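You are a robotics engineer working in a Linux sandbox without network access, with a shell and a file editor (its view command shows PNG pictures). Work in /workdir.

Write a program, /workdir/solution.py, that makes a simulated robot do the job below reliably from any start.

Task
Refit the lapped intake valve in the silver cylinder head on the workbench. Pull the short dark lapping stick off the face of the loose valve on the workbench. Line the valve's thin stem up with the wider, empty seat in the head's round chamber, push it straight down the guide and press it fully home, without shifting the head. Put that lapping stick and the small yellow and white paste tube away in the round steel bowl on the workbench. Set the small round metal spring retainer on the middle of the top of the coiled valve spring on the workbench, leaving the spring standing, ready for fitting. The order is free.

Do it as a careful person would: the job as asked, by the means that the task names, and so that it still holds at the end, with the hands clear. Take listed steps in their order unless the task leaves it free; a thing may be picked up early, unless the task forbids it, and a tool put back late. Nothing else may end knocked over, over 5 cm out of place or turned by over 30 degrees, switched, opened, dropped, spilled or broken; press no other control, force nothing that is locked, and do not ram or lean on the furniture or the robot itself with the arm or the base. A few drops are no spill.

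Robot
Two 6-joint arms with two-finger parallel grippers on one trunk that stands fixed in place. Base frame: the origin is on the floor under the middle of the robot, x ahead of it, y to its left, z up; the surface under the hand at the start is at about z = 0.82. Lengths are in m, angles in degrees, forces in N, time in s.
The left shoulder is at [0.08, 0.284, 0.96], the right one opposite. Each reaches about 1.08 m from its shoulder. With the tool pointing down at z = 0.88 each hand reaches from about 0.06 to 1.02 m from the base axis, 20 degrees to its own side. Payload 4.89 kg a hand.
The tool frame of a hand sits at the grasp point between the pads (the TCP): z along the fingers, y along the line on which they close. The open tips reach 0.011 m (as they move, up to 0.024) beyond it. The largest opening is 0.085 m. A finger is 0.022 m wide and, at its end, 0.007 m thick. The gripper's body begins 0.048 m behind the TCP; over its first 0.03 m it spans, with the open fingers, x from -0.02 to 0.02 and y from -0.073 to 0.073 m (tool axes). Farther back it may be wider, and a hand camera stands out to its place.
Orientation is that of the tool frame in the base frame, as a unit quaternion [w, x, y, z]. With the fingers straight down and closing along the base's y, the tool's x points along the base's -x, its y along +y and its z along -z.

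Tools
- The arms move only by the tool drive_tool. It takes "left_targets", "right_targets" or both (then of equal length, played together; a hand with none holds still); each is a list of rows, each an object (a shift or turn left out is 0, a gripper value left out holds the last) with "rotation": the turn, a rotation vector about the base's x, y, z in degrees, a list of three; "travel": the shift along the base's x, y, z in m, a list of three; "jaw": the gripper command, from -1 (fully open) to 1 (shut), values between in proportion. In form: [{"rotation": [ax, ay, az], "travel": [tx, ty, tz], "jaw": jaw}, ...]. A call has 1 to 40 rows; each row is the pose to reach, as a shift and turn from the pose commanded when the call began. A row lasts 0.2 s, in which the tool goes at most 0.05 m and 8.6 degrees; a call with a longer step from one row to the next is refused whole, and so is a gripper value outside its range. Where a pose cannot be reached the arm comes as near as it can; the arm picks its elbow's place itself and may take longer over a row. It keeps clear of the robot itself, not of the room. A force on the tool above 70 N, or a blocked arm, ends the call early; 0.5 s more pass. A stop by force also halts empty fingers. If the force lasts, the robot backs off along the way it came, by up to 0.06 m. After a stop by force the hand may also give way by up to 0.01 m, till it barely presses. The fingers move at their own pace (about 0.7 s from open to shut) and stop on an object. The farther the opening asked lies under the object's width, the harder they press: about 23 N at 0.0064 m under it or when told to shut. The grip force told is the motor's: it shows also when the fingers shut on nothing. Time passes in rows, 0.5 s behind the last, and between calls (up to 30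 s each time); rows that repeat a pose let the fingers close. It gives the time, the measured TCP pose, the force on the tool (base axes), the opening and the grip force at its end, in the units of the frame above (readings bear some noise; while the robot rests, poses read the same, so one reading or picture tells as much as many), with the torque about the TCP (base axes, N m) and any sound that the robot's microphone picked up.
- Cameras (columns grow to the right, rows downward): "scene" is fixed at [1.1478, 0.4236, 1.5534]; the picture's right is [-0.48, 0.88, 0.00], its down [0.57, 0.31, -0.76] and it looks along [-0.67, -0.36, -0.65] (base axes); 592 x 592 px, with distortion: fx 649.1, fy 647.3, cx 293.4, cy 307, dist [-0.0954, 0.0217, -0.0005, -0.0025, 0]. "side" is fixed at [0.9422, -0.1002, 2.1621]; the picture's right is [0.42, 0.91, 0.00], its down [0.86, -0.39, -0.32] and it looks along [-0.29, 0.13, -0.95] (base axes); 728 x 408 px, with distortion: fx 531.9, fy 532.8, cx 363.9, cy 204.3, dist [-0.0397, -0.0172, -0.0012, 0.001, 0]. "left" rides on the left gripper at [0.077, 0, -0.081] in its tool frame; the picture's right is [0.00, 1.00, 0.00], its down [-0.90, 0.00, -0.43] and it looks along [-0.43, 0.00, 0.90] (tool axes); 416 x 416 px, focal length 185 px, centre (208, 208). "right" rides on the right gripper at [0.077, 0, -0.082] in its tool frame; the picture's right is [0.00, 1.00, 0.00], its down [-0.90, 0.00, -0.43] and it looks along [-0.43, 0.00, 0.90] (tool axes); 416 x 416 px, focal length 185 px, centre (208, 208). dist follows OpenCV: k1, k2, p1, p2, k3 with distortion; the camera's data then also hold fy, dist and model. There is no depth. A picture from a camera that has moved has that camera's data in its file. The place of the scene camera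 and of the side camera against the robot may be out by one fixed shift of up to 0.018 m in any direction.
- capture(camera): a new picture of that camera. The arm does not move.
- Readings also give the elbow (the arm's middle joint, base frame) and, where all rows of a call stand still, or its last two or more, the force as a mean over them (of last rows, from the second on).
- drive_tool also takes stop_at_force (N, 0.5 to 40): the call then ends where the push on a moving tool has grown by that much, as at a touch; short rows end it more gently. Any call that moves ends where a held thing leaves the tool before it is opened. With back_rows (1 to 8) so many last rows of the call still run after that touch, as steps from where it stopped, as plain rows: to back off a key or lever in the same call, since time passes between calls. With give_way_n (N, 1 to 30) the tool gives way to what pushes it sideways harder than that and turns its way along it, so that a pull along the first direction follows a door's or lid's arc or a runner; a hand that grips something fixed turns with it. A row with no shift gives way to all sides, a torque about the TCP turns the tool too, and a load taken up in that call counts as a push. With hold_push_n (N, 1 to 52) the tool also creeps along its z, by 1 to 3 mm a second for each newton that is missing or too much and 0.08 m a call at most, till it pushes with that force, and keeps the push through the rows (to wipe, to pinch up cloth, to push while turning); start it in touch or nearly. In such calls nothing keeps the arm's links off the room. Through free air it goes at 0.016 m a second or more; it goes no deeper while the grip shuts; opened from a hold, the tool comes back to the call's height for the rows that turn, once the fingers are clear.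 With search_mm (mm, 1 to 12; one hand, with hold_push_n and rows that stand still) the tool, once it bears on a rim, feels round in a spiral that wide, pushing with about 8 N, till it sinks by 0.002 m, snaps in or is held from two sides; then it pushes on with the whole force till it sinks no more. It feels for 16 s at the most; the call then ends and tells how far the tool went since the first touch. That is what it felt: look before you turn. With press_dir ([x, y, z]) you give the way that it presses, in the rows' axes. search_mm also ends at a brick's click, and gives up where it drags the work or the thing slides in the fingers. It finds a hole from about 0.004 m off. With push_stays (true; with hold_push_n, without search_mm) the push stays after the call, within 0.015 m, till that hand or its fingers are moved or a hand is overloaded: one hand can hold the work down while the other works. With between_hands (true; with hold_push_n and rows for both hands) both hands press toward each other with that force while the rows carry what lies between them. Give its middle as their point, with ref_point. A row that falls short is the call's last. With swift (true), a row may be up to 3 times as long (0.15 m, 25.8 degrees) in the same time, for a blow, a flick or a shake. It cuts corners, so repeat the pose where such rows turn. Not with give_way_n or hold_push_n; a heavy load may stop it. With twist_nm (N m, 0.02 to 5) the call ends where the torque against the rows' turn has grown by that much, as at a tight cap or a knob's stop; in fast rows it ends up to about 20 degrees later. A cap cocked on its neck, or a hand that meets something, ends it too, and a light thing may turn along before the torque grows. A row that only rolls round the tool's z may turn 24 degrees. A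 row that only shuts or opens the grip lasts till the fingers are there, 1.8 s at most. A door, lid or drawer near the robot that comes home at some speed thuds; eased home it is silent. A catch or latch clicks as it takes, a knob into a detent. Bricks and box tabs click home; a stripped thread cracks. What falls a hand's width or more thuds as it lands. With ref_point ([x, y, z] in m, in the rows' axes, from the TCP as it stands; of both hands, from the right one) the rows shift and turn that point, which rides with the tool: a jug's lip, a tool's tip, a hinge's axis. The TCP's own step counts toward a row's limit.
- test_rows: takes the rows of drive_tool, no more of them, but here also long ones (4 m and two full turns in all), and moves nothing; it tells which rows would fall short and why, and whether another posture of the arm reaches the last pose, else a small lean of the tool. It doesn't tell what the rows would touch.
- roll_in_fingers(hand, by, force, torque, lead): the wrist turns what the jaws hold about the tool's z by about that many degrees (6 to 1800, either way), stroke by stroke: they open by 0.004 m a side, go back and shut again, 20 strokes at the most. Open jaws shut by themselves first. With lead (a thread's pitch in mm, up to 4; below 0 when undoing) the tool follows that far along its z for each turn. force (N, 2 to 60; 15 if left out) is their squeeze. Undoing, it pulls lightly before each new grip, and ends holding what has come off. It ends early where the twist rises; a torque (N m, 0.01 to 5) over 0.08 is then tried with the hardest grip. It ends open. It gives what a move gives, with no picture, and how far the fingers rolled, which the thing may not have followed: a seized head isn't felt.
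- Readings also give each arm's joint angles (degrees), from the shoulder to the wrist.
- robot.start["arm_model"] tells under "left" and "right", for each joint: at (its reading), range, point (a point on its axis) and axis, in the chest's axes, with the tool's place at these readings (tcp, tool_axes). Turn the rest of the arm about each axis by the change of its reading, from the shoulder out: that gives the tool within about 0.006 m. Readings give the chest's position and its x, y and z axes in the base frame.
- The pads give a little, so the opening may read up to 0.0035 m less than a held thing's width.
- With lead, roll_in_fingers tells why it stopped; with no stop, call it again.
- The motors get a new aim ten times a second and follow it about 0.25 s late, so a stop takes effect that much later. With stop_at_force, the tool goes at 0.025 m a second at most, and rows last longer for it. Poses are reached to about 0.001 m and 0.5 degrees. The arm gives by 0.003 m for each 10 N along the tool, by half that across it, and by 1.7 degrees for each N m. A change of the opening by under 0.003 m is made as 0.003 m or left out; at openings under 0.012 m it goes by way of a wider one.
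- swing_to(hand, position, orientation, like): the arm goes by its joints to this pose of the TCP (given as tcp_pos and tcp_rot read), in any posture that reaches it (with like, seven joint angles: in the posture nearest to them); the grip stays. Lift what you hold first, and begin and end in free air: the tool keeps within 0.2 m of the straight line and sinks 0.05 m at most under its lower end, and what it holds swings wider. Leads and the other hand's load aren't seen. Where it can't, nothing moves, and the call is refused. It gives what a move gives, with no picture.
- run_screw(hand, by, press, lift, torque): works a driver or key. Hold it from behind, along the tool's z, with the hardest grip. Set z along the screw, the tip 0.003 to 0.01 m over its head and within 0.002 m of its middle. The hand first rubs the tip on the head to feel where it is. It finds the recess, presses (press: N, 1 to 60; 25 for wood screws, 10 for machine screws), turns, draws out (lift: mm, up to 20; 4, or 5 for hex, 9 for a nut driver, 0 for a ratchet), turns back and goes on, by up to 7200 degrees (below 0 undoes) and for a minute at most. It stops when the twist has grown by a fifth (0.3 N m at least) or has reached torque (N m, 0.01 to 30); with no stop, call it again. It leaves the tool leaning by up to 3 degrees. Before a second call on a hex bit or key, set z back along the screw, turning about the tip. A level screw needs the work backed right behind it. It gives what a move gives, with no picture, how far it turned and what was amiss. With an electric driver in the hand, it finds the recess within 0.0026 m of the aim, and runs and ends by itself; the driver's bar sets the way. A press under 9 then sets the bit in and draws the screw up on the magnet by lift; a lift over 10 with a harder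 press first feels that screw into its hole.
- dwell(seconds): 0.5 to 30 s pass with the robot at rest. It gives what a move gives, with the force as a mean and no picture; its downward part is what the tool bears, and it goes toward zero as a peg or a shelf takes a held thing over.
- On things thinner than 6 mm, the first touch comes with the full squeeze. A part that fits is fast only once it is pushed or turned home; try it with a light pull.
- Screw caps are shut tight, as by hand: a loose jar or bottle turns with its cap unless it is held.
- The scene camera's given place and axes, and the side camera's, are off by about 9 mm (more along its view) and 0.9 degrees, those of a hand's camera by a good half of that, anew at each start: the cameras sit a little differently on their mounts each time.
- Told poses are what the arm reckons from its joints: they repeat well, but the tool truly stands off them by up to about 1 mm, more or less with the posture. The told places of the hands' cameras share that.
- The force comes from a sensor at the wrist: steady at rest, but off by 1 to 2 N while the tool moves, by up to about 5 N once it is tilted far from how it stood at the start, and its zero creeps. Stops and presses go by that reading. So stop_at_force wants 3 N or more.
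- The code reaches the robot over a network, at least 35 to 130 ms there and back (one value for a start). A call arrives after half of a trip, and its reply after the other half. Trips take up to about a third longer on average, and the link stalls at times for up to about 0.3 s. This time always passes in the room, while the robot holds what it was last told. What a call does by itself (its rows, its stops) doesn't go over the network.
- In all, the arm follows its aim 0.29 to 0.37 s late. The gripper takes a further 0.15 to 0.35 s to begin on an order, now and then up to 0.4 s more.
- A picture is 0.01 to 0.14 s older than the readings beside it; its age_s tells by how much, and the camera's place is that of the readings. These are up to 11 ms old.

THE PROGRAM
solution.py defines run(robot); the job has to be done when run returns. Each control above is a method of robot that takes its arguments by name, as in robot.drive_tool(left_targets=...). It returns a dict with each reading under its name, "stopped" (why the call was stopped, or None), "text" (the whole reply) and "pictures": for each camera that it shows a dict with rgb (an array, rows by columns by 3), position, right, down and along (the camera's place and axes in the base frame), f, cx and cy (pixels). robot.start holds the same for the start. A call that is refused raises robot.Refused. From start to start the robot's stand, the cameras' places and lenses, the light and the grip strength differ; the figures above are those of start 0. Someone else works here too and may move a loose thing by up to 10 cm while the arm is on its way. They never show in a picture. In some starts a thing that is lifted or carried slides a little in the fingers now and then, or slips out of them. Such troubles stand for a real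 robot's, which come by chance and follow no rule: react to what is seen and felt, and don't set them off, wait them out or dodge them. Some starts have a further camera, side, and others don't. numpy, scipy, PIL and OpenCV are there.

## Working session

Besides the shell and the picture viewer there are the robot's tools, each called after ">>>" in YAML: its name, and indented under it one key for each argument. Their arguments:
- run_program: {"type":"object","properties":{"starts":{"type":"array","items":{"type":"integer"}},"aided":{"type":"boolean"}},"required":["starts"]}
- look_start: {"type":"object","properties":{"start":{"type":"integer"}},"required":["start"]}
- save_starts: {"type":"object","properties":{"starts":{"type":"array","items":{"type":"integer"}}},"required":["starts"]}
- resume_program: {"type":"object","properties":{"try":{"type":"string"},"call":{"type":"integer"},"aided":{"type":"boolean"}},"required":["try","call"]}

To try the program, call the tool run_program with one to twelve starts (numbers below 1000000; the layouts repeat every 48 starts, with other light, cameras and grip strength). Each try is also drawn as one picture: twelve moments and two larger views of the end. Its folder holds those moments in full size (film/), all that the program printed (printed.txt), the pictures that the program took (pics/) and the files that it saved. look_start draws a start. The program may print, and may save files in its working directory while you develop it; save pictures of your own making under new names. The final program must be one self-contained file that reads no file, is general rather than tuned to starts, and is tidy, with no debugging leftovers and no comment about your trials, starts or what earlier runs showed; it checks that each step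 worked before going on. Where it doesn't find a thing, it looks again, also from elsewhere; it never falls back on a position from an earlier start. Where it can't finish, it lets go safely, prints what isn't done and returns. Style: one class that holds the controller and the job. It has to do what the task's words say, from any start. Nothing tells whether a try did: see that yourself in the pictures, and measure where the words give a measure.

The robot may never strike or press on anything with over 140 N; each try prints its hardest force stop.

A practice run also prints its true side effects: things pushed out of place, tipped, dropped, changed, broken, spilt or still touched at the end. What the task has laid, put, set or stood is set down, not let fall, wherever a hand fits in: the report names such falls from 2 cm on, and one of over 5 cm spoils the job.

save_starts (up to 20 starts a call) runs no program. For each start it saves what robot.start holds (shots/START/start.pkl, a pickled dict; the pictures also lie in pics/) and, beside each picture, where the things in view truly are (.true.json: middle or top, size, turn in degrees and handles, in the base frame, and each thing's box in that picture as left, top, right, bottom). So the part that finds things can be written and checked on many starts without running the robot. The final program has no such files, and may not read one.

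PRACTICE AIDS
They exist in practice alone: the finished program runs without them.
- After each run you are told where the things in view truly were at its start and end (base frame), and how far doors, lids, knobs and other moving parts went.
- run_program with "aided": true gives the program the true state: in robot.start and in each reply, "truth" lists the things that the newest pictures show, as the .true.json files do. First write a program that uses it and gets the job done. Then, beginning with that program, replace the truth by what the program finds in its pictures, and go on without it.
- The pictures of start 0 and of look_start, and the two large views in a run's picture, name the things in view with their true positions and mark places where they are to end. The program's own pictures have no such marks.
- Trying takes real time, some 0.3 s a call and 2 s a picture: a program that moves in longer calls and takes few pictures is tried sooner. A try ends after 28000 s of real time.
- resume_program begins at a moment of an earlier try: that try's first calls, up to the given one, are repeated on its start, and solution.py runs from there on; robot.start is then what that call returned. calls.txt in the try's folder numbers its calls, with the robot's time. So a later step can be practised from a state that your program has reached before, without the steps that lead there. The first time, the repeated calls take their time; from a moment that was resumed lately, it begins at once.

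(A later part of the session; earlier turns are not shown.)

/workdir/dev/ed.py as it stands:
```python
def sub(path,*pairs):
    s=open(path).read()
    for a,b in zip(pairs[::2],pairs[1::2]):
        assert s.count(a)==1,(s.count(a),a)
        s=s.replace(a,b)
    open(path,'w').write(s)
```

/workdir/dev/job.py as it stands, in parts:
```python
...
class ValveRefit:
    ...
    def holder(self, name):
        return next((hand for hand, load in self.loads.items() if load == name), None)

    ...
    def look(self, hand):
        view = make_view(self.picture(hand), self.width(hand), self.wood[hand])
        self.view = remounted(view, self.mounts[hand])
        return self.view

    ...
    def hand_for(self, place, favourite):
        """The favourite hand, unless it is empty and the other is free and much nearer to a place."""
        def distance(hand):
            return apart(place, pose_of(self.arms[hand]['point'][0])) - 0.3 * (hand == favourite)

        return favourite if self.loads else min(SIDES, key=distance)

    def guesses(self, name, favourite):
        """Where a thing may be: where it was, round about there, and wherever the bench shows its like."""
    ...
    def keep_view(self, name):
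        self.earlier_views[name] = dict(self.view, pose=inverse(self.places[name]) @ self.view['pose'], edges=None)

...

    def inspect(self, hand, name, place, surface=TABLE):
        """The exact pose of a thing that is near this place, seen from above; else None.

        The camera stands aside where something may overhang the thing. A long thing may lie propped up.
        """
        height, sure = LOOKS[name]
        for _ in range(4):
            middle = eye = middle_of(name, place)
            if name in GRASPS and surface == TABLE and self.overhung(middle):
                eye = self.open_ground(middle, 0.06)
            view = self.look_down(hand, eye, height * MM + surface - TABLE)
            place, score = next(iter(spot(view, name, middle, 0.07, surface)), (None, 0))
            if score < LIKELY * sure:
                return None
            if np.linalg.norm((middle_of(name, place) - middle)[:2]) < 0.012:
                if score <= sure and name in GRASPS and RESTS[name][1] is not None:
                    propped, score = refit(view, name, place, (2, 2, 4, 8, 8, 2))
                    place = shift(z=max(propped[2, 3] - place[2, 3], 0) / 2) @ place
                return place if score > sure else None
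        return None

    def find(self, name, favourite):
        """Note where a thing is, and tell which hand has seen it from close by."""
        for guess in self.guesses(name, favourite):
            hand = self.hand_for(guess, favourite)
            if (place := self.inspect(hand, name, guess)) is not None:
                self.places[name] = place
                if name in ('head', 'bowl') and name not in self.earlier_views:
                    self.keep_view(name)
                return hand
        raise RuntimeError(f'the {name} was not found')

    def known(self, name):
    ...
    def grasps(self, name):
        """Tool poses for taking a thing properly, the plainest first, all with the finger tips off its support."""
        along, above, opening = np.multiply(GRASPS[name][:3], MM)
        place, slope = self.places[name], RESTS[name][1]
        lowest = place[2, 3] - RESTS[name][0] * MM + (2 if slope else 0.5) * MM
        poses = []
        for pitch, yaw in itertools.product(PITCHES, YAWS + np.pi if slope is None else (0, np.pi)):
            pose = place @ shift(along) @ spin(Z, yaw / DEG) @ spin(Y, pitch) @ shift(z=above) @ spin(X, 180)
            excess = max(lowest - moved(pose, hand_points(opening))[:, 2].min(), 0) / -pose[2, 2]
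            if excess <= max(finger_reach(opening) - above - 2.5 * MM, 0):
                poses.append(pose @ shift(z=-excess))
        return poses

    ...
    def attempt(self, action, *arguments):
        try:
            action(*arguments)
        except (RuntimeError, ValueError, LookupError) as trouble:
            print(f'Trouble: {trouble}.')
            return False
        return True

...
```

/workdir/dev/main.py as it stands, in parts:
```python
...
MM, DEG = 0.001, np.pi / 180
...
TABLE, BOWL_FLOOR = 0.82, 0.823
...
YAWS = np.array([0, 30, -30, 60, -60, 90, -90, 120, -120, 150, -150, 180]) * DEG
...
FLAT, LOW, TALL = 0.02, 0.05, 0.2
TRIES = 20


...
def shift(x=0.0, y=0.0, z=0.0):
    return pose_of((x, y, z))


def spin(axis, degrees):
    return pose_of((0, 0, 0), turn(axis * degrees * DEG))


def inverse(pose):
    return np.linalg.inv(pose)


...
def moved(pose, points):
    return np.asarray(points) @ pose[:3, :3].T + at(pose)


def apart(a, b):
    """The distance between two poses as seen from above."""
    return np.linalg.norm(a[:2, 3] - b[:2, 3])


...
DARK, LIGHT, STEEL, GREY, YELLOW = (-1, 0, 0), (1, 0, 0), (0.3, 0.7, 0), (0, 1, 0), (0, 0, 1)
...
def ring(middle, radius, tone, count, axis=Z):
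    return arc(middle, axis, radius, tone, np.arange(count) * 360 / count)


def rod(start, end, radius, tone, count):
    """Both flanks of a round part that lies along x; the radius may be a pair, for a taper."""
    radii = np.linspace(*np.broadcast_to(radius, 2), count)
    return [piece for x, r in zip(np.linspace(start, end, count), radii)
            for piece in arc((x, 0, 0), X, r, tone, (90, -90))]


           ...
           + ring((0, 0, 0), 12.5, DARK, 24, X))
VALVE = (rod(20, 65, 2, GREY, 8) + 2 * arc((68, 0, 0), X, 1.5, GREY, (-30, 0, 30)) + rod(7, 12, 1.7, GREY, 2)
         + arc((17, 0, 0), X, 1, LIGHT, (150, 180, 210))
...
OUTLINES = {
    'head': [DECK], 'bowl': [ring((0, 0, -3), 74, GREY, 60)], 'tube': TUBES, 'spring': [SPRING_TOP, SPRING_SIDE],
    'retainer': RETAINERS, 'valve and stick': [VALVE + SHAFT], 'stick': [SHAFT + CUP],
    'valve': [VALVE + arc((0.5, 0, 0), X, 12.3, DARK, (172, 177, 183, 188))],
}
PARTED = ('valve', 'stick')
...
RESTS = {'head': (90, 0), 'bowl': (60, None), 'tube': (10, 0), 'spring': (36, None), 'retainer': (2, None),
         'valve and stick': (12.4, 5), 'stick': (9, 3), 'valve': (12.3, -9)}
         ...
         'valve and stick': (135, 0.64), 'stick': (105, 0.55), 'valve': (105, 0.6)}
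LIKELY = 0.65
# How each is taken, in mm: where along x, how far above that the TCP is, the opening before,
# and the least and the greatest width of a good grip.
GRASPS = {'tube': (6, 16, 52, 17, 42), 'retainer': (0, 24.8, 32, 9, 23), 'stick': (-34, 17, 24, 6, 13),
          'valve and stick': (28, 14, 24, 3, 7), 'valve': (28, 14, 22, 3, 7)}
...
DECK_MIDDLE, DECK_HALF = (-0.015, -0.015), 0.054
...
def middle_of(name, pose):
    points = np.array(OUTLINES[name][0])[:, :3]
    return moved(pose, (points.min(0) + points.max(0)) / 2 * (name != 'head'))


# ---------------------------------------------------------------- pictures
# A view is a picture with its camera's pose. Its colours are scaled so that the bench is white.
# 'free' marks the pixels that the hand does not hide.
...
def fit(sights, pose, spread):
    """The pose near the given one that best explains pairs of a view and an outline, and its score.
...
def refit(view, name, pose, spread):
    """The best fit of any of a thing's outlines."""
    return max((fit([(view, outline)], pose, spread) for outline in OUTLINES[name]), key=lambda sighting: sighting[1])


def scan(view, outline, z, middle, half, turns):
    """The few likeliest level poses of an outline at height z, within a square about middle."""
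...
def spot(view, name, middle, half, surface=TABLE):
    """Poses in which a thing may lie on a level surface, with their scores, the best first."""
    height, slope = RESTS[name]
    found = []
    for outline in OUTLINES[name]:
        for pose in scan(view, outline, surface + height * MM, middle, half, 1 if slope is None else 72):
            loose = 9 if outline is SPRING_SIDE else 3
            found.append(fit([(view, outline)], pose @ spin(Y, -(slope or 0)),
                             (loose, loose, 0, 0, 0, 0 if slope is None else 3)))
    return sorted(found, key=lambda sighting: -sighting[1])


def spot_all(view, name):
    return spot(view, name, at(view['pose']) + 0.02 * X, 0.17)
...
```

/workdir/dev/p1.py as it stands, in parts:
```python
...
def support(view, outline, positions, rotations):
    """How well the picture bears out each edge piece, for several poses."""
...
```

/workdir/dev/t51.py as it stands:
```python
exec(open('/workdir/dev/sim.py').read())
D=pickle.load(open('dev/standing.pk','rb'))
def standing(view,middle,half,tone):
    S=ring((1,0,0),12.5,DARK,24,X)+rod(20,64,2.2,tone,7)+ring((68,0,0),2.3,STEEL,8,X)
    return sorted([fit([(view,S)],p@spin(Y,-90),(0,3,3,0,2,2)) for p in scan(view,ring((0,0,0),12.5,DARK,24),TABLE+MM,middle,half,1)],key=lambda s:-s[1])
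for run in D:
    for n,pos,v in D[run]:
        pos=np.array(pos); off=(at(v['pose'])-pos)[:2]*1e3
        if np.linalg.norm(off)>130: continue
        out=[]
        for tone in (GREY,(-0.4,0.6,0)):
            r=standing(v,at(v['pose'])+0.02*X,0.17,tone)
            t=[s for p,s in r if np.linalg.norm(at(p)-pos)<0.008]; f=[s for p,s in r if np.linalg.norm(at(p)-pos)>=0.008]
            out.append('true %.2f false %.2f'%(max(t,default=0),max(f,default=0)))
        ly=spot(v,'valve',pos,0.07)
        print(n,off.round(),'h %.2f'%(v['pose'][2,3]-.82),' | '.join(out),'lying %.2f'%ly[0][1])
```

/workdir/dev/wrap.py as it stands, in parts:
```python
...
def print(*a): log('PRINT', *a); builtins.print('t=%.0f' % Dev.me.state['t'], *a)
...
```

```bash
cd /workdir; sed -n 420,900p dev/job.py
```

```text
    def pinches(self, name, surface):
        """Ways to get hold of a thing anyhow, as pairs of a tool pose and a width.

        It is pinched or, with a width of 0, pressed on with shut fingers. The tube's flat tail gives no hold.
        """
        place, outline = self.places[name], np.array(OUTLINES[name][0])
        along, breadth = outline[:, 0], 2 * (np.abs(outline[:, 1]) + outline[:, 6])
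        middle, length = (along.min() + along.max()) / 2, np.ptp(along)
        holds = [(x, yaw, breadth[np.abs(along - x) < 0.012].max())
                 for x in middle + np.multiply((0, 0.2, -0.2, 0.45, -0.45), length) if name != 'tube' or x > -0.015
                 for yaw in (YAWS if RESTS[name][1] is None else (np.pi, 0))]
        if surface == TABLE:
            holds += [(x, yaw + quarter, 0) for x, yaw, _ in holds for quarter in (0, np.pi / 2)]
        for pitch, (x, yaw, width) in itertools.product(PITCHES, holds):
            point = moved(place, x * X)
            pose = (upright(point, np.arctan2(place[1, 0], place[0, 0]) + yaw) @ spin(Y, pitch)
                    @ shift(0.007 * pitch / 45, 0, -finger_reach(width)))
            lowest = min(hand_points(width), key=lambda corner: moved(pose, corner)[2])
            if lowest[2] > 0 and point[2] > surface + RESTS[name][0] * MM / 2:
                yield shift(z=max(surface + MM, point[2] - 0.012) - moved(pose, lowest)[2]) @ pose, width

    def take(self, hand, name, grasp):
        opening, least, most = np.multiply(GRASPS[name][2:], MM)
        place = self.places[name]
        self.travel(hand, grasp @ shift(z=-0.04), opening)
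        if self.still_there(hand, name, 0.008) is None:
            raise RuntimeError(f'the {name} has been moved')
        if self.move(hand, grasp, pace=0.004, guard=4):
            if self.tool(hand)[2, 3] > grasp[2, 3] + 0.003:
                self.tried.append((grasp, opening))
                raise RuntimeError(f'the {hand} hand cannot get at the {name}')
            self.back_off(hand, MM)
        if RESTS[name][1]:
            place = pose_along(at(place), place[:3, 0], -grasp[:3, 2])
        self.grip(hand, name, place, least, most)

    def untried(self, pose):
        return not any(apart(pose, other) < 0.006 and np.linalg.norm(turn_between(pose, other)) < 10 * DEG
                       for other, _ in self.tried)

    def fetch_out(self, hand, name, surface=TABLE):
        """Draw a thing that lies awkwardly into the open. If it was pinched, lay it on a free part of the bench."""
        place = self.places[name]
        if not (pinches := [pinch for pinch in self.pinches(name, surface) if self.untried(pinch[0])]):
            raise RuntimeError(f'there is no way to get at the {name}')
        poses, widths = zip(*pinches)
        openings = np.add(widths, np.sign(widths) * 0.014)
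        room = np.zeros(len(poses))
        for opening in set(openings):
            failures = sum(apart(pose, place) < 0.04 for pose, used in self.tried if used == opening)
            room[openings == opening] = self.leeways(np.array(poses)[openings == opening], opening) - 0.008 * failures
        index = self.best(hand, poses, room)
        pinch, opening = poses[index], openings[index]
        self.tried.append((pinch, opening))
        would_roll = not opening and RESTS[name][1]
        ways = turn(np.outer((0, np.pi) if would_roll else YAWS, Z)) @ unit(place[:3, 0] * (1, 1, 0))
        way = self.way_out(middle_of(name, place), ways)
        if not opening and not would_roll:
            pinch = shift(*-0.015 * way) @ pinch
        befores = [pinch @ shift(z=-back) for back in (0.04, 0.06, 0.08, 0.1, 0.13)]
        before = self.choose(hand, befores, opening)
        self.travel(hand, before, opening)
        touched = self.move(hand, pinch, pace=0.003, guard=3)
        try:
            if self.tool(hand)[2, 3] > pinch[2, 3] + (0.008 if opening else 0.022):
                raise RuntimeError(f'the {hand} hand cannot get at the {name}')
            if opening:
                self.back_off(hand, MM * touched)
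                self.grip(hand, name, place, 0.003, opening)
        except RuntimeError:
            self.move(hand, before, pace=0.01)
            raise
        if opening:
            if surface == TABLE:
                self.move(hand, shift(*0.04 * way + 0.004 * Z) @ self.tool(hand), pace=0.004, guard=5)
            self.lay_aside(hand)
        else:
            self.rise(hand, -1.5 * MM)
            self.move(hand, shift(*0.06 * way) @ self.tool(hand), pace=0.004, guard=12)
            self.places[name] = shift(*0.06 * way) @ place
            self.back_off(hand, 0.04)

    def pick_up(self, name, favourite):
        """Find a thing and take it properly, and tell with which hand."""
        opening = GRASPS[name][2] * MM
        for _ in range(3):
            if self.fallen_on_head(name):
                self.fetch_out('right', name, self.places['head'][2, 3])
            hand = self.find(name, favourite)
            self.note_litter(name)
            poses = self.grasps(name)
            if all(map(self.untried, poses)) and any(self.reaches(hand, pose) for pose in poses):
                grasp = self.choose(hand, poses, opening)
                if self.gaps(hand, [grasp], opening)[0] > 0:
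                    self.take(hand, name, grasp)
                    return hand
            self.fetch_out(hand, name)
        raise RuntimeError(f'the {name} cannot be got clear of other things')

    def set_down(self, hand, pose, leeway):
        """Lower a load toward a tool pose until it rests, no higher than leeway above it, and let go."""
        rests = (self.move(hand, shift(z=0.008) @ pose, pace=0.004, guard=3)
                 or self.move(hand, shift(z=-0.006) @ pose, pace=0.001, guard=3))
        if not rests or self.tool(hand)[2, 3] > pose[2, 3] + leeway:
            self.rise(hand, 0.02)
            raise RuntimeError(f'the {self.loads[hand]} does not come to rest where it should')
        self.release(hand, 0.006)
        self.rise(hand, 0.03)

    def lay_aside(self, hand, near=None):
        """Lay a load on a free part of the bench; the valve only where the left hand can take it up."""
        height, slope = RESTS[self.loads[hand]]
        spots = self.free_spots(at(self.tool(hand)) if near is None else near)
        point = (spots[spots[:, 1] > -0.15] if 'valve' in self.loads[hand] else spots)[0] + height * MM * Z
        rest = spin(Y, -(slope or 0)) @ inverse(self.grips[hand])
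        poses = [pose_of(point, turn(Z * yaw)) @ rest for yaw in YAWS + np.pi]
        if poses[0][2, 2] > -0.5:
            poses = [upright(point + 0.055 * Z, yaw) @ spin(Y, 50) for yaw in YAWS]
        pose = self.choose(hand, poses)
        self.travel(hand, shift(z=0.03) @ pose)
        self.move(hand, shift(z=-0.03) @ pose, pace=0.003, guard=3)
        self.release(hand, 0.008)
        self.back_off(hand, 0.04)

    # ------------------------------------------------------------ tube and stick

    def in_bowl(self, name):
        """Tell whether a thing has come into the bowl, by how many square mm of its floor show new edges."""
        view = self.changes_in('bowl', BOWL_FLOOR)
        floor = level_grid(at(self.places['bowl']), 0.05, MM, BOWL_FLOOR)
        edges = np.linalg.norm(sample(view['edges'][0], 2 * project(view, floor) + 0.5), axis=2)
        if arrived := edges[np.linalg.norm(floor - floor.mean((0, 1)), axis=2) < 0.05].sum() > 400:
            self.keep_view('bowl')
            del self.places[name]
        return arrived

    def lay_in_bowl(self, hand, name):
        """Set the tube or the stick down on its own side of the bowl's floor."""
        for _ in range(3):
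            middle, (height, slope) = at(self.known('bowl')) * (1, 1, 0), RESTS[name]
            berth = (pose_along(middle, middle - self.arms[hand]['point'][0], Z)
                     @ shift(0, -0.021 if name == 'stick' else 0.01, BOWL_FLOOR + height * MM))
            rest = spin(Y, -slope) @ shift(*-middle_of(name, np.eye(4))) @ inverse(self.grips[hand])
            poses = [berth @ spin(Y, -lean) @ spin(Z, yaw) @ rest for lean in range(0, 35, 4) for yaw in (180, 0)]
            pose = self.choose(hand, [pose for pose in poses if self.reaches(hand, shift(z=0.075) @ pose)] or poses)
            self.travel(hand, shift(z=0.075) @ pose)
            if self.still_there(hand, 'bowl', 0.008) is not None:
                self.set_down(hand, pose, 0.03)
                return
            self.find('bowl', hand)
        raise RuntimeError('the bowl does not stay in its place')

    def put_away(self, name):
        if name in self.places and apart(self.places[name], self.known('bowl')) < 0.12 and self.in_bowl(name):
            return
        self.lay_in_bowl(self.holder(name) or self.pick_up(name, 'right'), name)
        if not self.in_bowl(name):
            raise RuntimeError(f'the {name} is not seen in the bowl')

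    # ------------------------------------------------------------ the valve

    def hold_by_stem(self, name):
        """Get the valve into the left hand with its tip toward the camera, if need be by way of the bench."""
        for _ in range(3):
            if self.holder(name) is None:
                self.pick_up(name, 'left')
            if self.holder(name) == 'left' and self.grips['left'][0, 0] > 0.98:
                return
            self.lay_aside(self.holder(name))
        raise RuntimeError('the left hand cannot get a good hold of the valve')

    def meeting(self, near):
        """Poses of the valve at which both hands, leaning apart, have room: for the pull and the hand-over."""
        for point, yaw in itertools.product(self.free_spots(near)[:40], (155, 170, 140)):
            pull = pose_of(point + 0.033 * Z, turn(Z * yaw * DEG)) @ spin(X, 45)
            hand_over = shift(z=0.025) @ pull @ spin(Z, -90)
            needs = {'left': [pull @ ON_STEM, hand_over @ ON_STEM],
                     'right': [pull @ ON_STICK, pull @ shift(-0.05) @ ON_STICK]
                     + [hand_over @ ON_RIM @ spin(Z, roll) for roll in (0, 60, -60, -90)]}
            if all(self.gaps(hand, poses, 0.04).min() > 0.01 and all(self.reaches(hand, pose) for pose in poses)
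                   for hand, poses in needs.items()):
                return pull, hand_over
        raise RuntimeError('there is no room for both hands')

    def approach(self, hand, pose, opening):
        """Come to a pose near the other hand, from its own side and along the fingers."""
        self.park(hand)
        self.travel(hand, pose @ shift(z=-0.08), opening)
        self.move(hand, pose)

    def valve_in_left_hand(self, sights, spread):
        """The valve's pose as the views show it. If they don't, it is laid down, to be taken afresh."""
        pose, score = fit(sights, self.carried('left'), spread)
        if score < 0.4:
            self.park('right')
            self.lay_aside('left')
            raise RuntimeError('the valve has shifted in the left hand')
        self.grips['left'] = inverse(self.tool('left')) @ pose
        return pose

    def pull_stick_off(self, name):
        if not self.stuck_together:
            return
        self.hold_by_stem(name)
        pull = self.meeting(at(self.carried('left')))[0]
        self.travel('left', pull @ inverse(self.grips['left']))
        self.approach('right', pull @ ON_STICK @ shift(z=-0.035), 0.025)
        valve = self.valve_in_left_hand([(between_fingers(self.look('right')), VALVE + SHAFT)], (4, 0, 3, 0, 6, 0))
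        if self.move('right', valve @ ON_STICK, pace=0.005, guard=8):
            raise RuntimeError('the right hand cannot get at the stick')
        self.grip('right', 'stick', valve @ spin(X, -90), 0.006, 0.013)
        try:
            self.move('right', valve @ shift(-0.05) @ ON_STICK, pace=0.005)
        except RuntimeError:
            if self.stuck_together and self.loads == {'right': 'stick'}:
                self.loads['right'] = name
            raise
        self.note_parting()
        self.move('right', upright(at(valve @ shift(-0.09)) + 0.03 * Z, yaw_and_lean(valve @ ON_STEM)[0]), pace=0.015)

    def hand_over(self):
        """Pass the valve from the left hand to the right, which takes it by the rim."""
        self.hold_by_stem('valve')
        place = self.meeting(at(self.carried('left')))[1]
        self.park('right')
        self.travel('left', place @ inverse(self.grips['left']))
        sights = [(between_fingers(self.look('left')), STEM_END)]
        before = place @ ON_RIM @ shift(z=-0.042)
        self.approach('right', before @ spin(Z, -60), 0.04)
        sights.append((between_fingers(self.look('right')), FACE))
        self.move('right', before)
        sights.append((between_fingers(self.look('right')), FACE))
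        valve = self.valve_in_left_hand(sights, (3, 1, 3, 0, 5, 1))
        if self.move('right', valve @ ON_RIM, pace=0.005, guard=8):
            raise RuntimeError('the right hand cannot get at the valve')
        self.grip('right', 'valve', valve, 0.021, 0.027)
        del self.loads['left']
        self.set_jaws('left', 0.03)
        self.back_off('left', 0.04)

    def measure_stem(self):
        """Find where the stem is in the right hand, by rolling it in front of the left camera.

        Each view gives its offset to one side; what the views have in common is the camera's own error.
        """
        start, sides, offsets, depths = self.tool('right'), [], [], []
        for roll in (0, 60, -90):
            self.move('right', start @ spin(Z, roll))
            view, tool, valve = self.look('left'), self.tool('right'), self.carried('right')
            facing = pose_along(at(valve), valve[:3, 0], at(view['pose']) - at(valve))
            pose, score = fit([(view, STEM)], facing, (3, 2, 0, 0, 0, 4))
            if score < 0.35:
                raise RuntimeError('the stem is not seen in the right hand')
            side, ends = tool[:3, :3].T @ facing[:3, 1], moved(inverse(tool) @ pose, [(0, 0, 0), TIP])
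            sides.append([*side[:2], 1])
            offsets.append(ends[:, :2] @ side[:2])
            depths.append(ends[:, 2])
        face, tip = np.c_[np.linalg.solve(sides, offsets)[:2].T, np.median(depths, 0)]
        self.grips['right'] = pose_along(face, tip - face, X)
        self.back_off('left', 0.05)
        self.park('left')

    def with_tip_at(self, point):
        """The pose of the right hand in which the valve hangs straight down with its tip at a point."""
        return pose_along(point, -Z, -X) @ shift(*-TIP) @ inverse(self.grips['right'])

    def allow_for_sliding(self):
        """If the last view shows that the valve has shifted in the right hand, note how it sits now.

        The camera tells a shift toward a finger much better than one toward itself.
        """
        valve = self.carried('right')
        seen, score = fit([(between_fingers(self.view), HANGING)], valve, (1.5, 0.5, 1.5, 0, 4, 4))
        if score > 0.5 and np.any(np.abs(moved(inverse(valve) @ seen, TIP)[1:]) > (2 * MM, 4.5 * MM)):
            self.grips['right'] = inverse(self.tool('right')) @ seen

    def feel_for_guide(self, mouth):
        """Dab at the floor of the port, each time where the guide is now likeliest, until the tip sinks in."""
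        if self.move('right', self.with_tip_at(mouth + 5 * MM * Z), pace=0.004, guard=4):
            return False
        cells = level_grid(mouth, 5 * MM, 0.2 * MM, mouth[2])
        belief = np.exp(-np.linalg.norm(cells - mouth, axis=2) / (0.7 * MM))
        for _ in range(20):
            aim = cells[np.unravel_index(blur(belief, 3).argmax(), belief.shape)]
            self.move('right', self.with_tip_at(aim + 5 * MM * Z), pace=0.01)
            self.move('right', self.with_tip_at(aim - 7 * MM * Z), pace=0.001, guard=4)
            tip = moved(self.carried('right'), TIP)
            if tip[2] < mouth[2] - 4 * MM:
                return True
            belief *= 1 - 0.95 * np.exp(-(np.linalg.norm((cells - tip)[..., :2], axis=2) / MM) ** 4)
            self.rise('right', 3 * MM)
        return False

    def insert(self):
        """Push the stem straight down the guide until the fingers meet the deck, and let the valve go."""
        for _ in range(3):
            guide = at(self.known('head'))
            self.travel('right', self.with_tip_at(guide + 0.015 * Z))
            if (head := self.still_there('right', 'head', 0.003)) is not None:
                break
            self.find('head', 'right')
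        else:
            raise RuntimeError('the head does not stay in its place')
        guide = (guide + at(head)) / 2
        self.allow_for_sliding()
        self.move('right', self.with_tip_at(guide + 0.015 * Z))
        if self.feel_for_guide(guide - GUIDE_DEPTH * Z):
            depth = self.carried('right')[2, 3] - guide[2] - 0.002
            self.move('right', shift(z=-depth) @ self.tool('right'), pace=0.002, guard=8)
        if self.carried('right')[2, 3] > guide[2] + 0.012:
            self.move('right', self.with_tip_at(guide + 0.015 * Z), pace=0.01)
            raise RuntimeError('the stem does not go down the guide')
        self.rise('right', MM)
        self.release('right', 0.01)
        self.rise('right', 0.02)

    def seated(self):
        self.find('head', 'right')
        return fit([(self.view, SEATED)], self.places['head'], (0.5, 0.5, 0, 0, 0, 0))[1] > 0.6

    def press_home(self):
        """Press on the valve's face with shut fingers, and tell whether it is down on its seat."""
        home = self.places['head'] @ shift(z=finger_reach(0) - SEAT_DEPTH)
        home = self.choose('right', [home @ spin(Y, 180), home @ spin(X, 180)], 0)
        self.travel('right', shift(z=0.03) @ home, 0)
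        self.set_jaws('right', 0)
        pressed = self.move('right', shift(z=-0.012) @ home, pace=0.002, guard=18)
        height = self.tool('right')[2, 3] - home[2, 3]
        self.rise('right', 0.035)
        return pressed and height < 0.002

    def fit_valve(self, name):
        if self.holder(name) or not self.seated():
            if self.holder(name) == 'right' and self.grips['right'][2, 0] > 0.8:
                place = self.meeting(at(self.carried('right')))[1]
                self.travel('right', place @ ON_RIM)
                self.approach('left', place @ ON_STEM @ shift(z=-0.04), 0.03)
            else:
                self.hand_over()
            self.measure_stem()
            self.insert()
        if not (self.press_home() and self.seated()):
            raise RuntimeError('the valve is not home')

    # ------------------------------------------------------------ the retainer

    def retainer_on_spring(self, hand):
        """The retainer's pose if it lies on the spring; else None."""
        spring = self.known('spring')
        place = self.inspect(hand, 'retainer', spring, spring[2, 3])
        return place if place is not None and apart(place, spring) < 0.01 else None

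    def turn_over(self, hand):
        """Tip the retainer onto its flange: take it with the hand leaning one way and let go leaning the other."""
        self.lay_aside(hand, np.array([0.3, 0.1 * SIDES[hand], TABLE]))
        hand = self.find('retainer', hand)
        place, corner = self.places['retainer'], shift(0.011, 0, finger_reach(0.02))
        over = spin(Y, 72) @ shift(0.011, 0, -finger_reach(0.02))
        end = self.choose(hand, [upright(at(place), yaw * DEG) @ over for yaw in (90, -90, 60, -60, 30, -30)], 0.03)
        start = shift(z=-MM) @ end @ inverse(over) @ spin(Y, -46) @ inverse(corner)
        self.travel(hand, shift(z=0.03) @ start, 0.034)
        if self.move(hand, start, pace=0.002, guard=3):
            self.rise(hand, MM)
        self.grip(hand, 'retainer', place, 0.016, 0.023)
        self.travel(hand, shift(z=0.015) @ end)
        self.move(hand, end, pace=0.002, guard=3)
        self.release(hand, 0.014)
        self.rise(hand, 0.04)

    def set_retainer(self, name):
        hand = self.holder(name) or 'left'
        for _ in range(6):
            if hand not in self.loads:
                if (place := self.retainer_on_spring(hand)) is None:
                    self.find('spring', hand)
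                    hand = self.pick_up(name, hand)
                elif apart(place, self.places['spring']) < 1.5 * MM:
                    return
                else:
                    self.places[name] = place
                    self.take(hand, name, self.choose(hand, self.grasps(name)))
            if self.width(hand) > 0.016:
                self.turn_over(hand)
                continue
            top = at(self.places['spring']) + RESTS[name][0] * MM * Z
            pose = self.choose(hand, [pose_of(top, turn(Z * yaw)) @ inverse(self.grips[hand]) for yaw in YAWS])
            self.travel(hand, shift(z=0.018) @ pose @ shift(-0.025))
            if self.still_there(hand, 'spring', 0.003) is None:
                self.find('spring', hand)
            else:
                self.move(hand, shift(z=0.016) @ pose, pace=0.015)
                self.set_down(hand, pose, 0.008)
        raise RuntimeError('the retainer is not on the middle of the spring')

    # ------------------------------------------------------------ the whole job

    def get_ready(self):
        """Set up the cameras, look the bench over and find what the hands must keep clear of."""
        for hand in SIDES:
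            self.calibrate(hand)
            self.park(hand)
        sightings = {name: [] for name in OUTLINES if name not in PARTED}
        for view in self.sweep(np.array([0.36, -0.33, TABLE])):
            for name in sightings:
                sightings[name] += spot_all(view, name)
        self.sightings = {name: likely(name, sightings[name]) for name in sightings}
        for name, hand in (('head', 'right'), ('bowl', 'right'), ('spring', 'left')):
            self.attempt(self.find, name, hand)

    def clear_hands(self, keep=()):
        """Lay down all loads but those to keep, and take the empty hands out of the way."""
        self.litter[:] = 0
        for hand in SIDES:
            if hand not in self.loads and self.tool(hand)[2, 3] < TABLE + 0.15:
                self.attempt(self.back_off, hand, 0.04)
            self.park(hand)
        for hand, name in list(self.loads.items()):
            if name not in keep:
                self.lay_aside(hand)
                self.park(hand)

    def attempt(self, action, *arguments):
        try:
            action(*arguments)
        except (RuntimeError, ValueError, LookupError) as trouble:
            print(f'Trouble: {trouble}.')
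            return False
        return True

    def run(self):
        """Work through the steps, that of a thing in hand first. After one that stalls, the hands start empty."""
        steps = {'tube': (self.put_away, 'the paste tube is not in the bowl'),
                 'valve and stick': (self.pull_stick_off, 'the stick is not off the valve'),
                 'stick': (self.put_away, 'the stick is not in the bowl'),
                 'valve': (self.fit_valve, 'the valve is not home in the head'),
                 'retainer': (self.set_retainer, 'the retainer is not on the spring')}
        tries = dict.fromkeys(steps, TRIES if any(self.attempt(self.get_ready) for _ in range(2)) else 0)
        while due := [name for name in steps if tries[name] and not (self.stuck_together and name in PARTED)]:
            name = min(due, key=lambda name: self.holder(name) is None)
            tries[name] -= 1
            began = self.state['t']
            if self.attempt(steps[name][0], name):
                del steps[name]
            else:
                stalled = self.state['t'] == began
                self.attempt(self.clear_hands, [name for name in due if tries[name] and not stalled])
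        any(self.attempt(self.clear_hands) for _ in range(3))
        print('Not done: ' + '; '.join(text for _, text in steps.values()) + '.' if steps else 'All is done.')


def run(robot):
    ValveRefit(robot).run()
```

```bash
cd /workdir; ls runs | tail -30; for d in runs/027*; do echo $d; tail -n 3 $d/calls.txt | cut -c1-200; done; cat dev/inj.py; cat dev/inj.sh dev/build.sh; cat dev/t52.py; python3 - <<'E'
import json,glob
f=sorted(glob.glob('shots/*/pics/*scene*.true.json'))[0]
print(open(f).read()[:2500])
E
```

```text
025_start14422
025_start19211
025_start24024
025_start28835
025_start33630
025_start38440
025_start43246
025_start4803
025_start4807
025_start9615
026_start14422
026_start21
026_start23
026_start26
026_start28835
026_start36
026_start38440
026_start42
026_start43246
026_start4807
027_start48006
027_start52818
027_start57627
027_start62401
027_start67216
027_start72028
027_start76805
027_start81629
027_start86438
027_start91244
runs/027_start48006
234 484.1 s drive_tool
235 485.7 s drive_tool
236 488.5 s drive_tool
runs/027_start52818
239 471.3 s drive_tool
240 472.8 s drive_tool
241 475.4 s drive_tool
runs/027_start57627
3767 6706.9 s drive_tool
3768 6708.3 s drive_tool
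3769 6712.0 s drive_tool
runs/027_start62401
249 498.5 s drive_tool
250 500.1 s drive_tool
251 503.2 s drive_tool
runs/027_start67216
3627 7201.1 s drive_tool
3628 7202.8 s drive_tool
3629 7205.9 s drive_tool
runs/027_start72028
240 484.1 s drive_tool
241 485.6 s drive_tool
242 488.5 s drive_tool
runs/027_start76805
257 492.8 s drive_tool
258 494.3 s drive_tool
259 497.0 s drive_tool
runs/027_start81629
235 502.6 s drive_tool
236 504.2 s drive_tool
237 507.0 s drive_tool
runs/027_start86438
235 479.5 s drive_tool
236 481.0 s drive_tool
237 483.7 s drive_tool
runs/027_start91244
281 564.2 s drive_tool
282 565.8 s drive_tool
283 568.5 s drive_tool

# ---- practice only: let things go on purpose to exercise the recovery
import os
RNG = np.random.default_rng(int.from_bytes(os.urandom(4), 'little'))
SCEN = RNG.choice(SCENARIOS)
WHAT = SCEN.split('_')[0]
builtins.print('scenario', SCEN); log('scenario', SCEN)
_follow = Dev.follow
Dev.left_to_drop = 3
def stack(): 
    out = []; f = sys._getframe(1)
    while f: out.append(f.f_code.co_name); f = f.f_back
    return out
def where(s, hand, poses):
    name = s.loads.get(hand); st = stack()
    if name != WHAT or not s.left_to_drop or poses is None: return None
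    mid = np.array([middle_of(name, p @ s.grips[hand]) for p in poses])
    if SCEN.endswith('_in') and 'lay_in_bowl' in st and 'set_down' not in st:
        d = np.linalg.norm((mid - at(s.places['bowl']))[:, :2], axis=1); k = np.where(d < RNG.uniform(0.025, 0.07))[0]
        return k[0] if len(k) else None
    if SCEN == 'tube_brush' and 'lay_in_bowl' in st and 'set_down' not in st and len(poses) > 12: return 1
    if SCEN.endswith('_bowl') and 'put_away' in st:
        d = np.linalg.norm((mid - at(s.places['bowl']))[:, :2], axis=1); k = np.where(d < RNG.uniform(0.08, 0.11))[0]
        return k[0] if len(k) else None
    if SCEN in ('stick_lane', 'retainer_flip') and ('put_away' in st or 'set_retainer' in st) and 'turn_over' not in st and 'fetch_out' not in st and np.linalg.norm((mid[0] - mid[-1])[:2]) > 0.03: return 1
    if SCEN == 'valve_way' and 'insert' in st and np.linalg.norm((mid[0] - mid[-1])[:2]) > 0.04: return RNG.integers(len(poses) // 4, len(poses))
    if SCEN == 'valve_port' and 'feel_for_guide' in st and len(poses) > 2: return RNG.integers(0, len(poses) - 1)
    if SCEN == 'retainer_way' and 'set_retainer' in st and np.linalg.norm((mid[0] - mid[-1])[:2]) > 0.02: return RNG.integers(len(poses) // 3, len(poses))
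def follow(s, hand, poses, opening=None, guard=None):
    k = where(s, hand, poses)
    if k is None: return _follow(s, hand, poses, opening, guard)
    s.left_to_drop -= 1
    _follow(s, hand, poses[:k + 1], opening, guard)
    if SCEN == 'valve_port': _follow(s, hand, [shift(*RNG.normal(size=2) * 0.003) @ s.tool(hand)])
    n, s.left_to_drop = s.left_to_drop, 0
    if SCEN == 'stick_lane':
        b = at(s.places['bowl']); p = np.array([RNG.uniform(0.69, 0.73), b[1] + RNG.uniform(0.02, 0.065), TABLE + 0.1])
        y0 = yaw_and_lean(s.tool(hand))[0]
        s.travel(hand, upright(p, y0 + RNG.uniform(-0.7, 0.7)))
    if SCEN == 'tube_brush':
        dy = s.places['head'][1, 3] + 0.058
        p = np.array([RNG.uniform(0.63, 0.71), dy + RNG.uniform(-0.25, -0.185), TABLE + 0.1])
        s.travel(hand, upright(p, yaw_and_lean(s.tool(hand))[0] + RNG.uniform(-0.3, 0.3)))
    if SCEN == 'retainer_flip':
        s.travel(hand, s.choose(hand, [upright((0.42, 0.12, TABLE + 0.07), y * DEG) @ spin(Y, 75) for y in (-90, 90, 0, 60)]))
    s.left_to_drop = n
    log('INJECT', ps(s.carried(hand)))
    name = s.loads.pop(hand); s.places[name] = s.carried(hand); T = s.tool(hand)
    s.set_jaws(hand, s.width(hand) + 0.02)
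    raise RuntimeError('injected drop of the ' + name)
Dev.follow = follow
NEED = {'tube': ['tube'], 'stick': ['tube', 'valve and stick', 'stick'], 'valve': ['valve and stick', 'stick', 'valve'], 'retainer': ['retainer']}[WHAT]
def only(fn):
    f = getattr(Dev, fn)
    setattr(Dev, fn, lambda s, name: f(s, name) if name in NEED else s.__setattr__('stuck_together', s.stuck_together and name != 'valve and stick'))
for _n in ('put_away', 'pull_stick_off', 'fit_valve', 'set_retainer'): only(_n)
TRIES = 12
_sweep = Dev.sweep
Dev.sweep = lambda s, near: itertools.islice(_sweep(s, near), 4 if s.places else None)
#!/bin/sh
cd /workdir; (echo "SCENARIOS = '$*'.split()"; cat dev/inj.py) > /tmp/inj_extra.py; dev/build.sh /tmp/inj_extra.py; date
#!/bin/sh
# usage: build.sh [final | extra.py]
cd /workdir
if [ "$1" = final ]; then cat dev/main.py dev/job.py > solution.py; else cat dev/main.py dev/job.py dev/wrap.py $1 > solution.py; fi
python3 -m py_compile solution.py && wc -l solution.py
exec(open('/workdir/dev/t51.py').read().split('for run in D')[0])
S=ring((1,0,0),12.5,DARK,24,X)+rod(20,64,2.2,GREY,7)+ring((68,0,0),2.3,STEEL,8,X)
ims=[]
for n,pos,v in D['027_start67216']:
    if n not in (379,393,398,420,523,681,2062,476): continue
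    pos=np.array(pos); c=scan(v,ring((0,0,0),12.5,DARK,24),TABLE+MM,pos,0.07,1)
    out=[]
    for t in (2,6):
        r=sorted([fit([(v,S)],p@spin(Y,-90),(0,3,3,0,t,t)) for p in c],key=lambda s:-s[1]); p,s=r[0]
        out.append('%.2f %s x %s'%(s,(at(p)[:2]*1e3).round(),(p[:3,0]*100).round()))
    print(n,[tuple((at(q)[:2]*1e3).round().astype(int).tolist()) for q in c],' | '.join(out))
{"time_s": 0.0, "things": [{"name": "intake valve", "centre": [0.585, 0.1, 0.835], "size": [0.025, 0.025, 0.068], "yaw": -136.0, "tilt": 95, "foot_top_z": [0.818, 0.853], "box": [269, 367, 310, 400]}, {"name": "intake valve guide", "top": [0.624, -0.058, 0.834], "size": [0.006, 0.006], "yaw": 15.0}, {"name": "lapping stick", "centre": [0.648, 0.076, 0.829], "size": [0.018, 0.018, 0.066], "yaw": -136.0, "tilt": 95, "foot_top_z": [0.816, 0.843], "box": [235, 388, 278, 422]}, {"name": "steel wash bowl", "centre": [0.83, 0.06, 0.85], "size": [0.146, 0.142, 0.06], "yaw": -90.0, "tilt": 0, "foot_top_z": [0.82, 0.88], "box": [103, 427, 225, 539]}, {"name": "valve paste tube", "centre": [0.529, -0.22, 0.829], "size": [0.019, 0.039, 0.062], "yaw": 10.0, "tilt": 87, "foot_top_z": [0.818, 0.84], "box": [126, 285, 156, 314]}, {"name": "spring retainer", "centre": [0.43, 0.24, 0.823], "size": [0.019, 0.019, 0.007], "yaw": -90.0, "tilt": 0, "foot_top_z": [0.82, 0.827], "box": [411, 346, 425, 358]}, {"name": "valve spring", "centre": [0.55, 0.28, 0.838], "size": [0.022, 0.022, 0.036], "yaw": -90.0, "tilt": 0, "foot_top_z": [0.82, 0.856], "box": [407, 392, 425, 420]}, {"name": "exhaust valve", "centre": [0.63, -0.083, 0.867], "size": [0.021, 0.021, 0.068], "yaw": 15.0, "tilt": 0, "foot_top_z": [0.833, 0.901], "box": [160, 321, 175, 332]}, {"name": "cylinder head", "centre": [0.615, -0.069, 0.865], "size":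 [0.152, 0.175, 0.09], "yaw": 15.0, "tilt": 0, "foot_top_z": [0.82, 0.91], "box": [121, 288, 241, 394]}, {"name": "tube cap", "centre": [0.499, -0.22, 0.83], "size": [0.015, 0.014, 0.009], "yaw": 10.0, "tilt": 87, "foot_top_z": [0.822, 0.838], "box": [151, 282, 160, 289]}, {"name": "wire brush", "centre": [0.658, -0.309, 0.828], "size": [0.259, 0.052, 0.017], "yaw": -110.0, "tilt": 0, "foot_top_z": [0.82, 0.837], "box": [13, 283, 104, 374]}, {"name": "cotton rag", "centre": [0.578, 0.476, 0.821], "corners": [[0.689, 0.368, 0.821], [0.685, 0.588, 0.822], [0.47, 0.583, 0.822], [0.471, 0.367, 0.822]], "top_z": 0.831, "own_corners": [[0.47, 0.583, 0.822], [0.471, 0.367, 0.822], [0.689, 0.368, 0.821], [0.685, 0.588, 0.822]], "lies_open": 0.98, "box": [443, 396, 609, 586]}, {"name": "steel valve tray", "centre": [0.75, 0.26, 0.842], "size": [0.24, 0.16, 0.045], "yaw": -84.0, "tilt": 0, "foot_top_z": [0.82, 0.865], "box": [230, 425, 452, 589]}]}
```

```bash
cd /workdir/dev; cp main.py main_v7.py; cp job.py job_v7.py; python3 - <<'E'
from ed import sub
sub('main.py',
"""TRIES = 20
""", """# The time in s that a step may take in all, and the least that each try at it counts for.
PATIENCE, SHORTEST_TRY = 2000, 80
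""",
"""VALVE = (rod(20, 65, 2, GREY, 8)""", """STANDING = ring((1, 0, 0), 12.5, DARK, 24, X) + rod(20, 64, 2.2, GREY, 7) + ring((68, 0, 0), 2.3, STEEL, 8, X)
VALVE = (rod(20, 65, 2, GREY, 8)""",
"""LIKELY = 0.65
""", """# The shares of that score at which a sighting is worth a look, and at which it will do for want of a better.
LIKELY, PASSABLE = 0.65, 0.85
""",
"""    \"\"\"Poses in which a thing may lie on a level surface, with their scores, the best first.\"\"\"
""", """    \"\"\"Poses in which a thing may rest on a level surface, with their scores, the best first.\"\"\"
""",
"""                             (loose, loose, 0, 0, 0, 0 if slope is None else 3)))
""", """                             (loose, loose, 0, 0, 0, 0 if slope is None else 3)))
    if name == 'valve':
        found += [fit([(view, STANDING)], pose @ spin(Y, -90), (0, 3, 3, 0, 5, 5))
                  for pose in scan(view, ring((0, 0, 0), 12.5, DARK, 24), surface + MM, middle, half, 1)]
""",
"""    return max((fit([(view, outline)], pose, spread) for outline in OUTLINES[name]), key=lambda sighting: sighting[1])
""", """    outlines = [STANDING] if stands(name, pose) else OUTLINES[name]
    return max((fit([(view, outline)], pose, spread) for outline in outlines), key=lambda sighting: sighting[1])
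""",
"""# ---------------------------------------------------------------- pictures
""", """def stands(name, pose):
    \"\"\"Whether this is the valve, and standing on its face.\"\"\"
    return name == 'valve' and pose[2, 0] > 0.8


# ---------------------------------------------------------------- pictures
""")
sub('job.py',
"""        \"\"\"The exact pose of a thing that is near this place, seen from above; else None.
""", """        \"\"\"The exact pose of a thing near this place, seen from above, and its score as a share of a sure one.
""",
"""            place, score = next(iter(spot(view, name, middle, 0.07, surface)), (None, 0))
            if score < LIKELY * sure:
                return None
            if np.linalg.norm((middle_of(name, place) - middle)[:2]) < 0.012:
                if score <= sure and name in GRASPS and RESTS[name][1] is not None:
                    propped, score = refit(view, name, place, (2, 2, 4, 8, 8, 2))
                    place = shift(z=max(propped[2, 3] - place[2, 3], 0) / 2) @ place
                return place if score > sure else None
        return None

    def find(self, name, favourite):
        \"\"\"Note where a thing is, and tell which hand has seen it from close by.\"\"\"
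        for guess in self.guesses(name, favourite):
            hand = self.hand_for(guess, favourite)
            if (place := self.inspect(hand, name, guess)) is not None:
                self.places[name] = place
                if name in ('head', 'bowl') and name not in self.earlier_views:
                    self.keep_view(name)
                return hand
        raise RuntimeError(f'the {name} was not found')
""", """            sightings = spot(view, name, middle, 0.07, surface)
            place, score = next((seen for seen in sightings if not self.inside_head(name, seen[0])), (place, 0))
            if score < LIKELY * sure:
                break
            if (off := np.linalg.norm((middle_of(name, place) - middle)[:2])) < 0.012:
                if score <= sure and name in GRASPS and RESTS[name][1] is not None:
                    propped, score = refit(view, name, place, (2, 2, 4, 8, 8, 2))
                    place = shift(z=max(propped[2, 3] - place[2, 3], 0) / 2) @ place
                if score > sure or off < 0.003:
                    return place, score / sure
        return place, 0

    def find(self, name, favourite):
        \"\"\"Note where a thing is, and tell which hand has seen it from close by.

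        If it is nowhere seen for sure, the best of the places gets a second look.
        \"\"\"
        best, top = None, 0
        for guess in self.guesses(name, favourite):
            place, share = self.inspect(hand := self.hand_for(guess, favourite), name, guess)
            if share > 1:
                break
            if share > top:
                best, top = place, share
        else:
            if top > PASSABLE:
                place, top = self.inspect(hand := self.hand_for(best, favourite), name, best)
            if top <= PASSABLE:
                raise RuntimeError(f'the {name} was not found')
        self.places[name] = place
        if name in ('head', 'bowl') and name not in self.earlier_views:
            self.keep_view(name)
        return hand
""",
"""    def inspect(self, hand, name, place, surface=TABLE):
""", """    def inside_head(self, name, place):
        \"\"\"Whether a thing would have to be inside the head, whose holes look much like small parts.\"\"\"
        if name == 'head' or 'head' not in self.places:
            return False
        offset = moved(inverse(self.places['head']), middle_of(name, place))[:2] - DECK_MIDDLE
        return np.abs(offset).max() < DECK_HALF + (-0.01 if name in GRASPS else 0.025)

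    def inspect(self, hand, name, place, surface=TABLE):
""",
"""        place = self.inspect(hand, 'retainer', spring, spring[2, 3])
        return place if place is not None and apart(place, spring) < 0.01 else None
""", """        place, share = self.inspect(hand, 'retainer', spring, spring[2, 3])
        return place if share > 1 and apart(place, spring) < 0.01 else None
""",
"""        \"\"\"Tool poses for taking a thing properly, the plainest first, all with the finger tips off its support.\"\"\"
        along, above, opening = np.multiply(GRASPS[name][:3], MM)
        place, slope = self.places[name], RESTS[name][1]
""", """        \"\"\"Tool poses for taking a thing properly, the plainest first, all with the finger tips off its support.

        A standing valve is taken aslant, so that it can be laid down with the hand leaning the other way.
        \"\"\"
        along, above, opening = np.multiply(GRASPS[name][:3], MM)
        place, slope = self.places[name], RESTS[name][1]
        if stands(name, place):
            return [place @ shift(0.05) @ spin(X, yaw / DEG) @ spin(Y, 45) @ shift(z=above) @ spin(X, 180)
                    for yaw in YAWS]
""",
"""        tries = dict.fromkeys(steps, TRIES if any(self.attempt(self.get_ready) for _ in range(2)) else 0)
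        while due := [name for name in steps if tries[name] and not (self.stuck_together and name in PARTED)]:
            name = min(due, key=lambda name: self.holder(name) is None)
            tries[name] -= 1
            began = self.state['t']
            if self.attempt(steps[name][0], name):
                del steps[name]
            else:
                stalled = self.state['t'] == began
                self.attempt(self.clear_hands, [name for name in due if tries[name] and not stalled])
""", """        left = dict.fromkeys(steps, PATIENCE if any(self.attempt(self.get_ready) for _ in range(2)) else 0)
        while due := [name for name in steps if left[name] > 0 and not (self.stuck_together and name in PARTED)]:
            name = min(due, key=lambda name: self.holder(name) is None)
            began = self.state['t']
            if self.attempt(steps[name][0], name):
                del steps[name]
            else:
                spent = self.state['t'] - began
                left[name] -= max(spent, SHORTEST_TRY)
                self.attempt(self.clear_hands, [name for name in due if left[name] > 0 and spent > 0])
""")
E
cat wrap.py; grep -n "inspect" *.py | grep -v "_v[0-9]\|final_v" | head -20
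```

```text
# ======================= development wrapper =======================
import pickle, builtins, traceback, sys, time
np.set_printoptions(precision=1, suppress=True, linewidth=200)
_log = open('log.txt', 'w')
def log(*a): _log.write(' '.join(str(x) for x in a) + '\n'); _log.flush()
def print(*a): log('PRINT', *a); builtins.print('t=%.0f' % Dev.me.state['t'], *a)
def mm(p): return np.asarray(p) * 1e3
def ps(p): return '%s yaw %.0f' % (mm(at(p)), np.arctan2(p[1, 0], p[0, 0]) / DEG)
_fit, _spot = fit, spot
def fit(sights, pose, spread):
    p, s = _fit(sights, pose, spread); who = sys._getframe(1).f_code.co_name
    if who != 'spot':
        d = inverse(pose) @ p; log('      fit', who, '%.2f' % s, 'd', mm(at(d)), 'rot', Rotation.from_matrix(d[:3, :3]).as_rotvec() / DEG)
    return p, s
def spot(view, name, *a):
    r = _spot(view, name, *a)
    if r and r[0][1] > 0.5 or a[1] < 0.1: log('      spot', name, view.get('n'), ' | '.join('%.2f %s' % (s, ps(p)) for p, s in r[:2] if s > 0.25))
    return r
class Dev(ValveRefit):
    def __init__(s, robot):
        Dev.me = s; s.n = 0; s.T = {}; s.calls = 0
        super().__init__(robot)
    def call(s, control, **k):
        s.calls += 1
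        try: return super().call(control, **k)
        finally:
            ex = [l for l in s.state['text'].split('\n') if not l.startswith(('t:', 'left_', 'right_', 'chest', 'taken', 'left joints', 'right joints'))]
            if ex: log('      TEXT', [e[:110] for e in ex])
    def follow(s, hand, poses, opening=None, guard=None):
        r = super().follow(hand, poses, opening, guard); T = s.tool(hand); y, l = yaw_and_lean(T)
        who = [sys._getframe(i).f_code.co_name for i in range(1, 6)]; who = [w for w in who if w not in ('move', 'follow', '<genexpr>', 'traced')][:2]
        log('   #%d t=%.0f %s %s yaw %.0f lean %.0f e %s F %s w %.1f %s %s' % (s.calls, s.state['t'], hand[0].upper(), mm(at(T)), y / DEG, np.linalg.norm(l) / DEG, mm(at(T) - at(poses[-1])), s.state[hand + '_wrist_force'], s.width(hand) * 1e3, 'TOUCH' if r else '', '<'.join(who)))
        return r
    def set_jaws(s, hand, o):
        w = super().set_jaws(hand, o); log('   #%d jaws %s %.1f -> %.1f F %s' % (s.calls, hand, o * 1e3, w * 1e3, s.state[hand + '_wrist_force'])); return w
    def picture(s, hand):
        s.call('dwell', seconds=0.5); s.calls += 1
        r = s.robot.capture(camera=hand); pic = r['pictures'][hand]; s.n += 1
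        for t in r.get('truth', []):
            o = s.T.get(t['name'])
            if o and 'centre' in t and np.abs(np.array(o['centre']) - t['centre']).max() > 0.0015 and t['name'] != 'tube cap': log('      MOVED', t['name'], o['centre'], '->', t['centre'], t.get('yaw'), t.get('tilt'))
            s.T[t['name']] = t
        d = dict(pic, state={k: v for k, v in s.state.items() if k not in ('pictures', 'arm_model', 'truth')}, truth=dict(s.T), cam=hand, places=dict(s.places), loads=dict(s.loads), grips=dict(s.grips))
        if hand in s.mounts: d.update(wood=s.wood[hand], mount=s.mounts[hand])
        pickle.dump(d, open('%03d.pkl' % s.n, 'wb')); log('      pic %03d' % s.n, hand)
        pickle.dump({k: getattr(s, k) for k in ('arms', 'chest', 'wood', 'mounts', 'clutter', 'places', 'loads', 'grips', 'stuck_together')}, open('state.pk', 'wb'))
        return pic
    def look(s, hand):
        v = super().look(hand); v['n'] = s.n; return v
def traced(name):
    f = getattr(ValveRefit, name)
    def g(s, *a):
        log(name, *[x for x in a if isinstance(x, str)]); r = f(s, *a)
        if name == 'find': log('   found', a[0], ps(s.places[a[0]]))
        if name == 'calibrate': log('   mount', mm(s.mounts[a[0]][:3]), s.mounts[a[0]][3:] / DEG)
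        if name == 'measure_stem': log('   face', mm(at(s.grips['right'])), 'tip', mm(moved(s.grips['right'], TIP)))
        if name == 'meeting': log('   at', ps(r[0]))
        if name in ('fallen_on_head', 'in_bowl', 'seated', 'press_home'): log('   ->', r)
        return r
    setattr(Dev, name, g)
for _n in 'calibrate find take set_down lay_aside in_bowl put_away meeting pull_stick_off hand_over measure_stem insert seated press_home fit_valve set_retainer clear_hands turn_over fetch_out pick_up fallen_on_head'.split():
    if hasattr(ValveRefit, _n): traced(_n)
def run(robot):
    t = time.process_time()
    try: Dev(robot).run()
    except Exception: print(traceback.format_exc()[-700:])
    import resource; log('cpu', time.process_time() - t, 'MB', resource.getrusage(0).ru_maxrss / 1e3)
job.py:349:    def inspect(self, hand, name, place, surface=TABLE):
job.py:379:            place, share = self.inspect(hand := self.hand_for(guess, favourite), name, guess)
job.py:386:                place, top = self.inspect(hand := self.hand_for(best, favourite), name, best)
job.py:796:        place, share = self.inspect(hand, 'retainer', spring, spring[2, 3])
```

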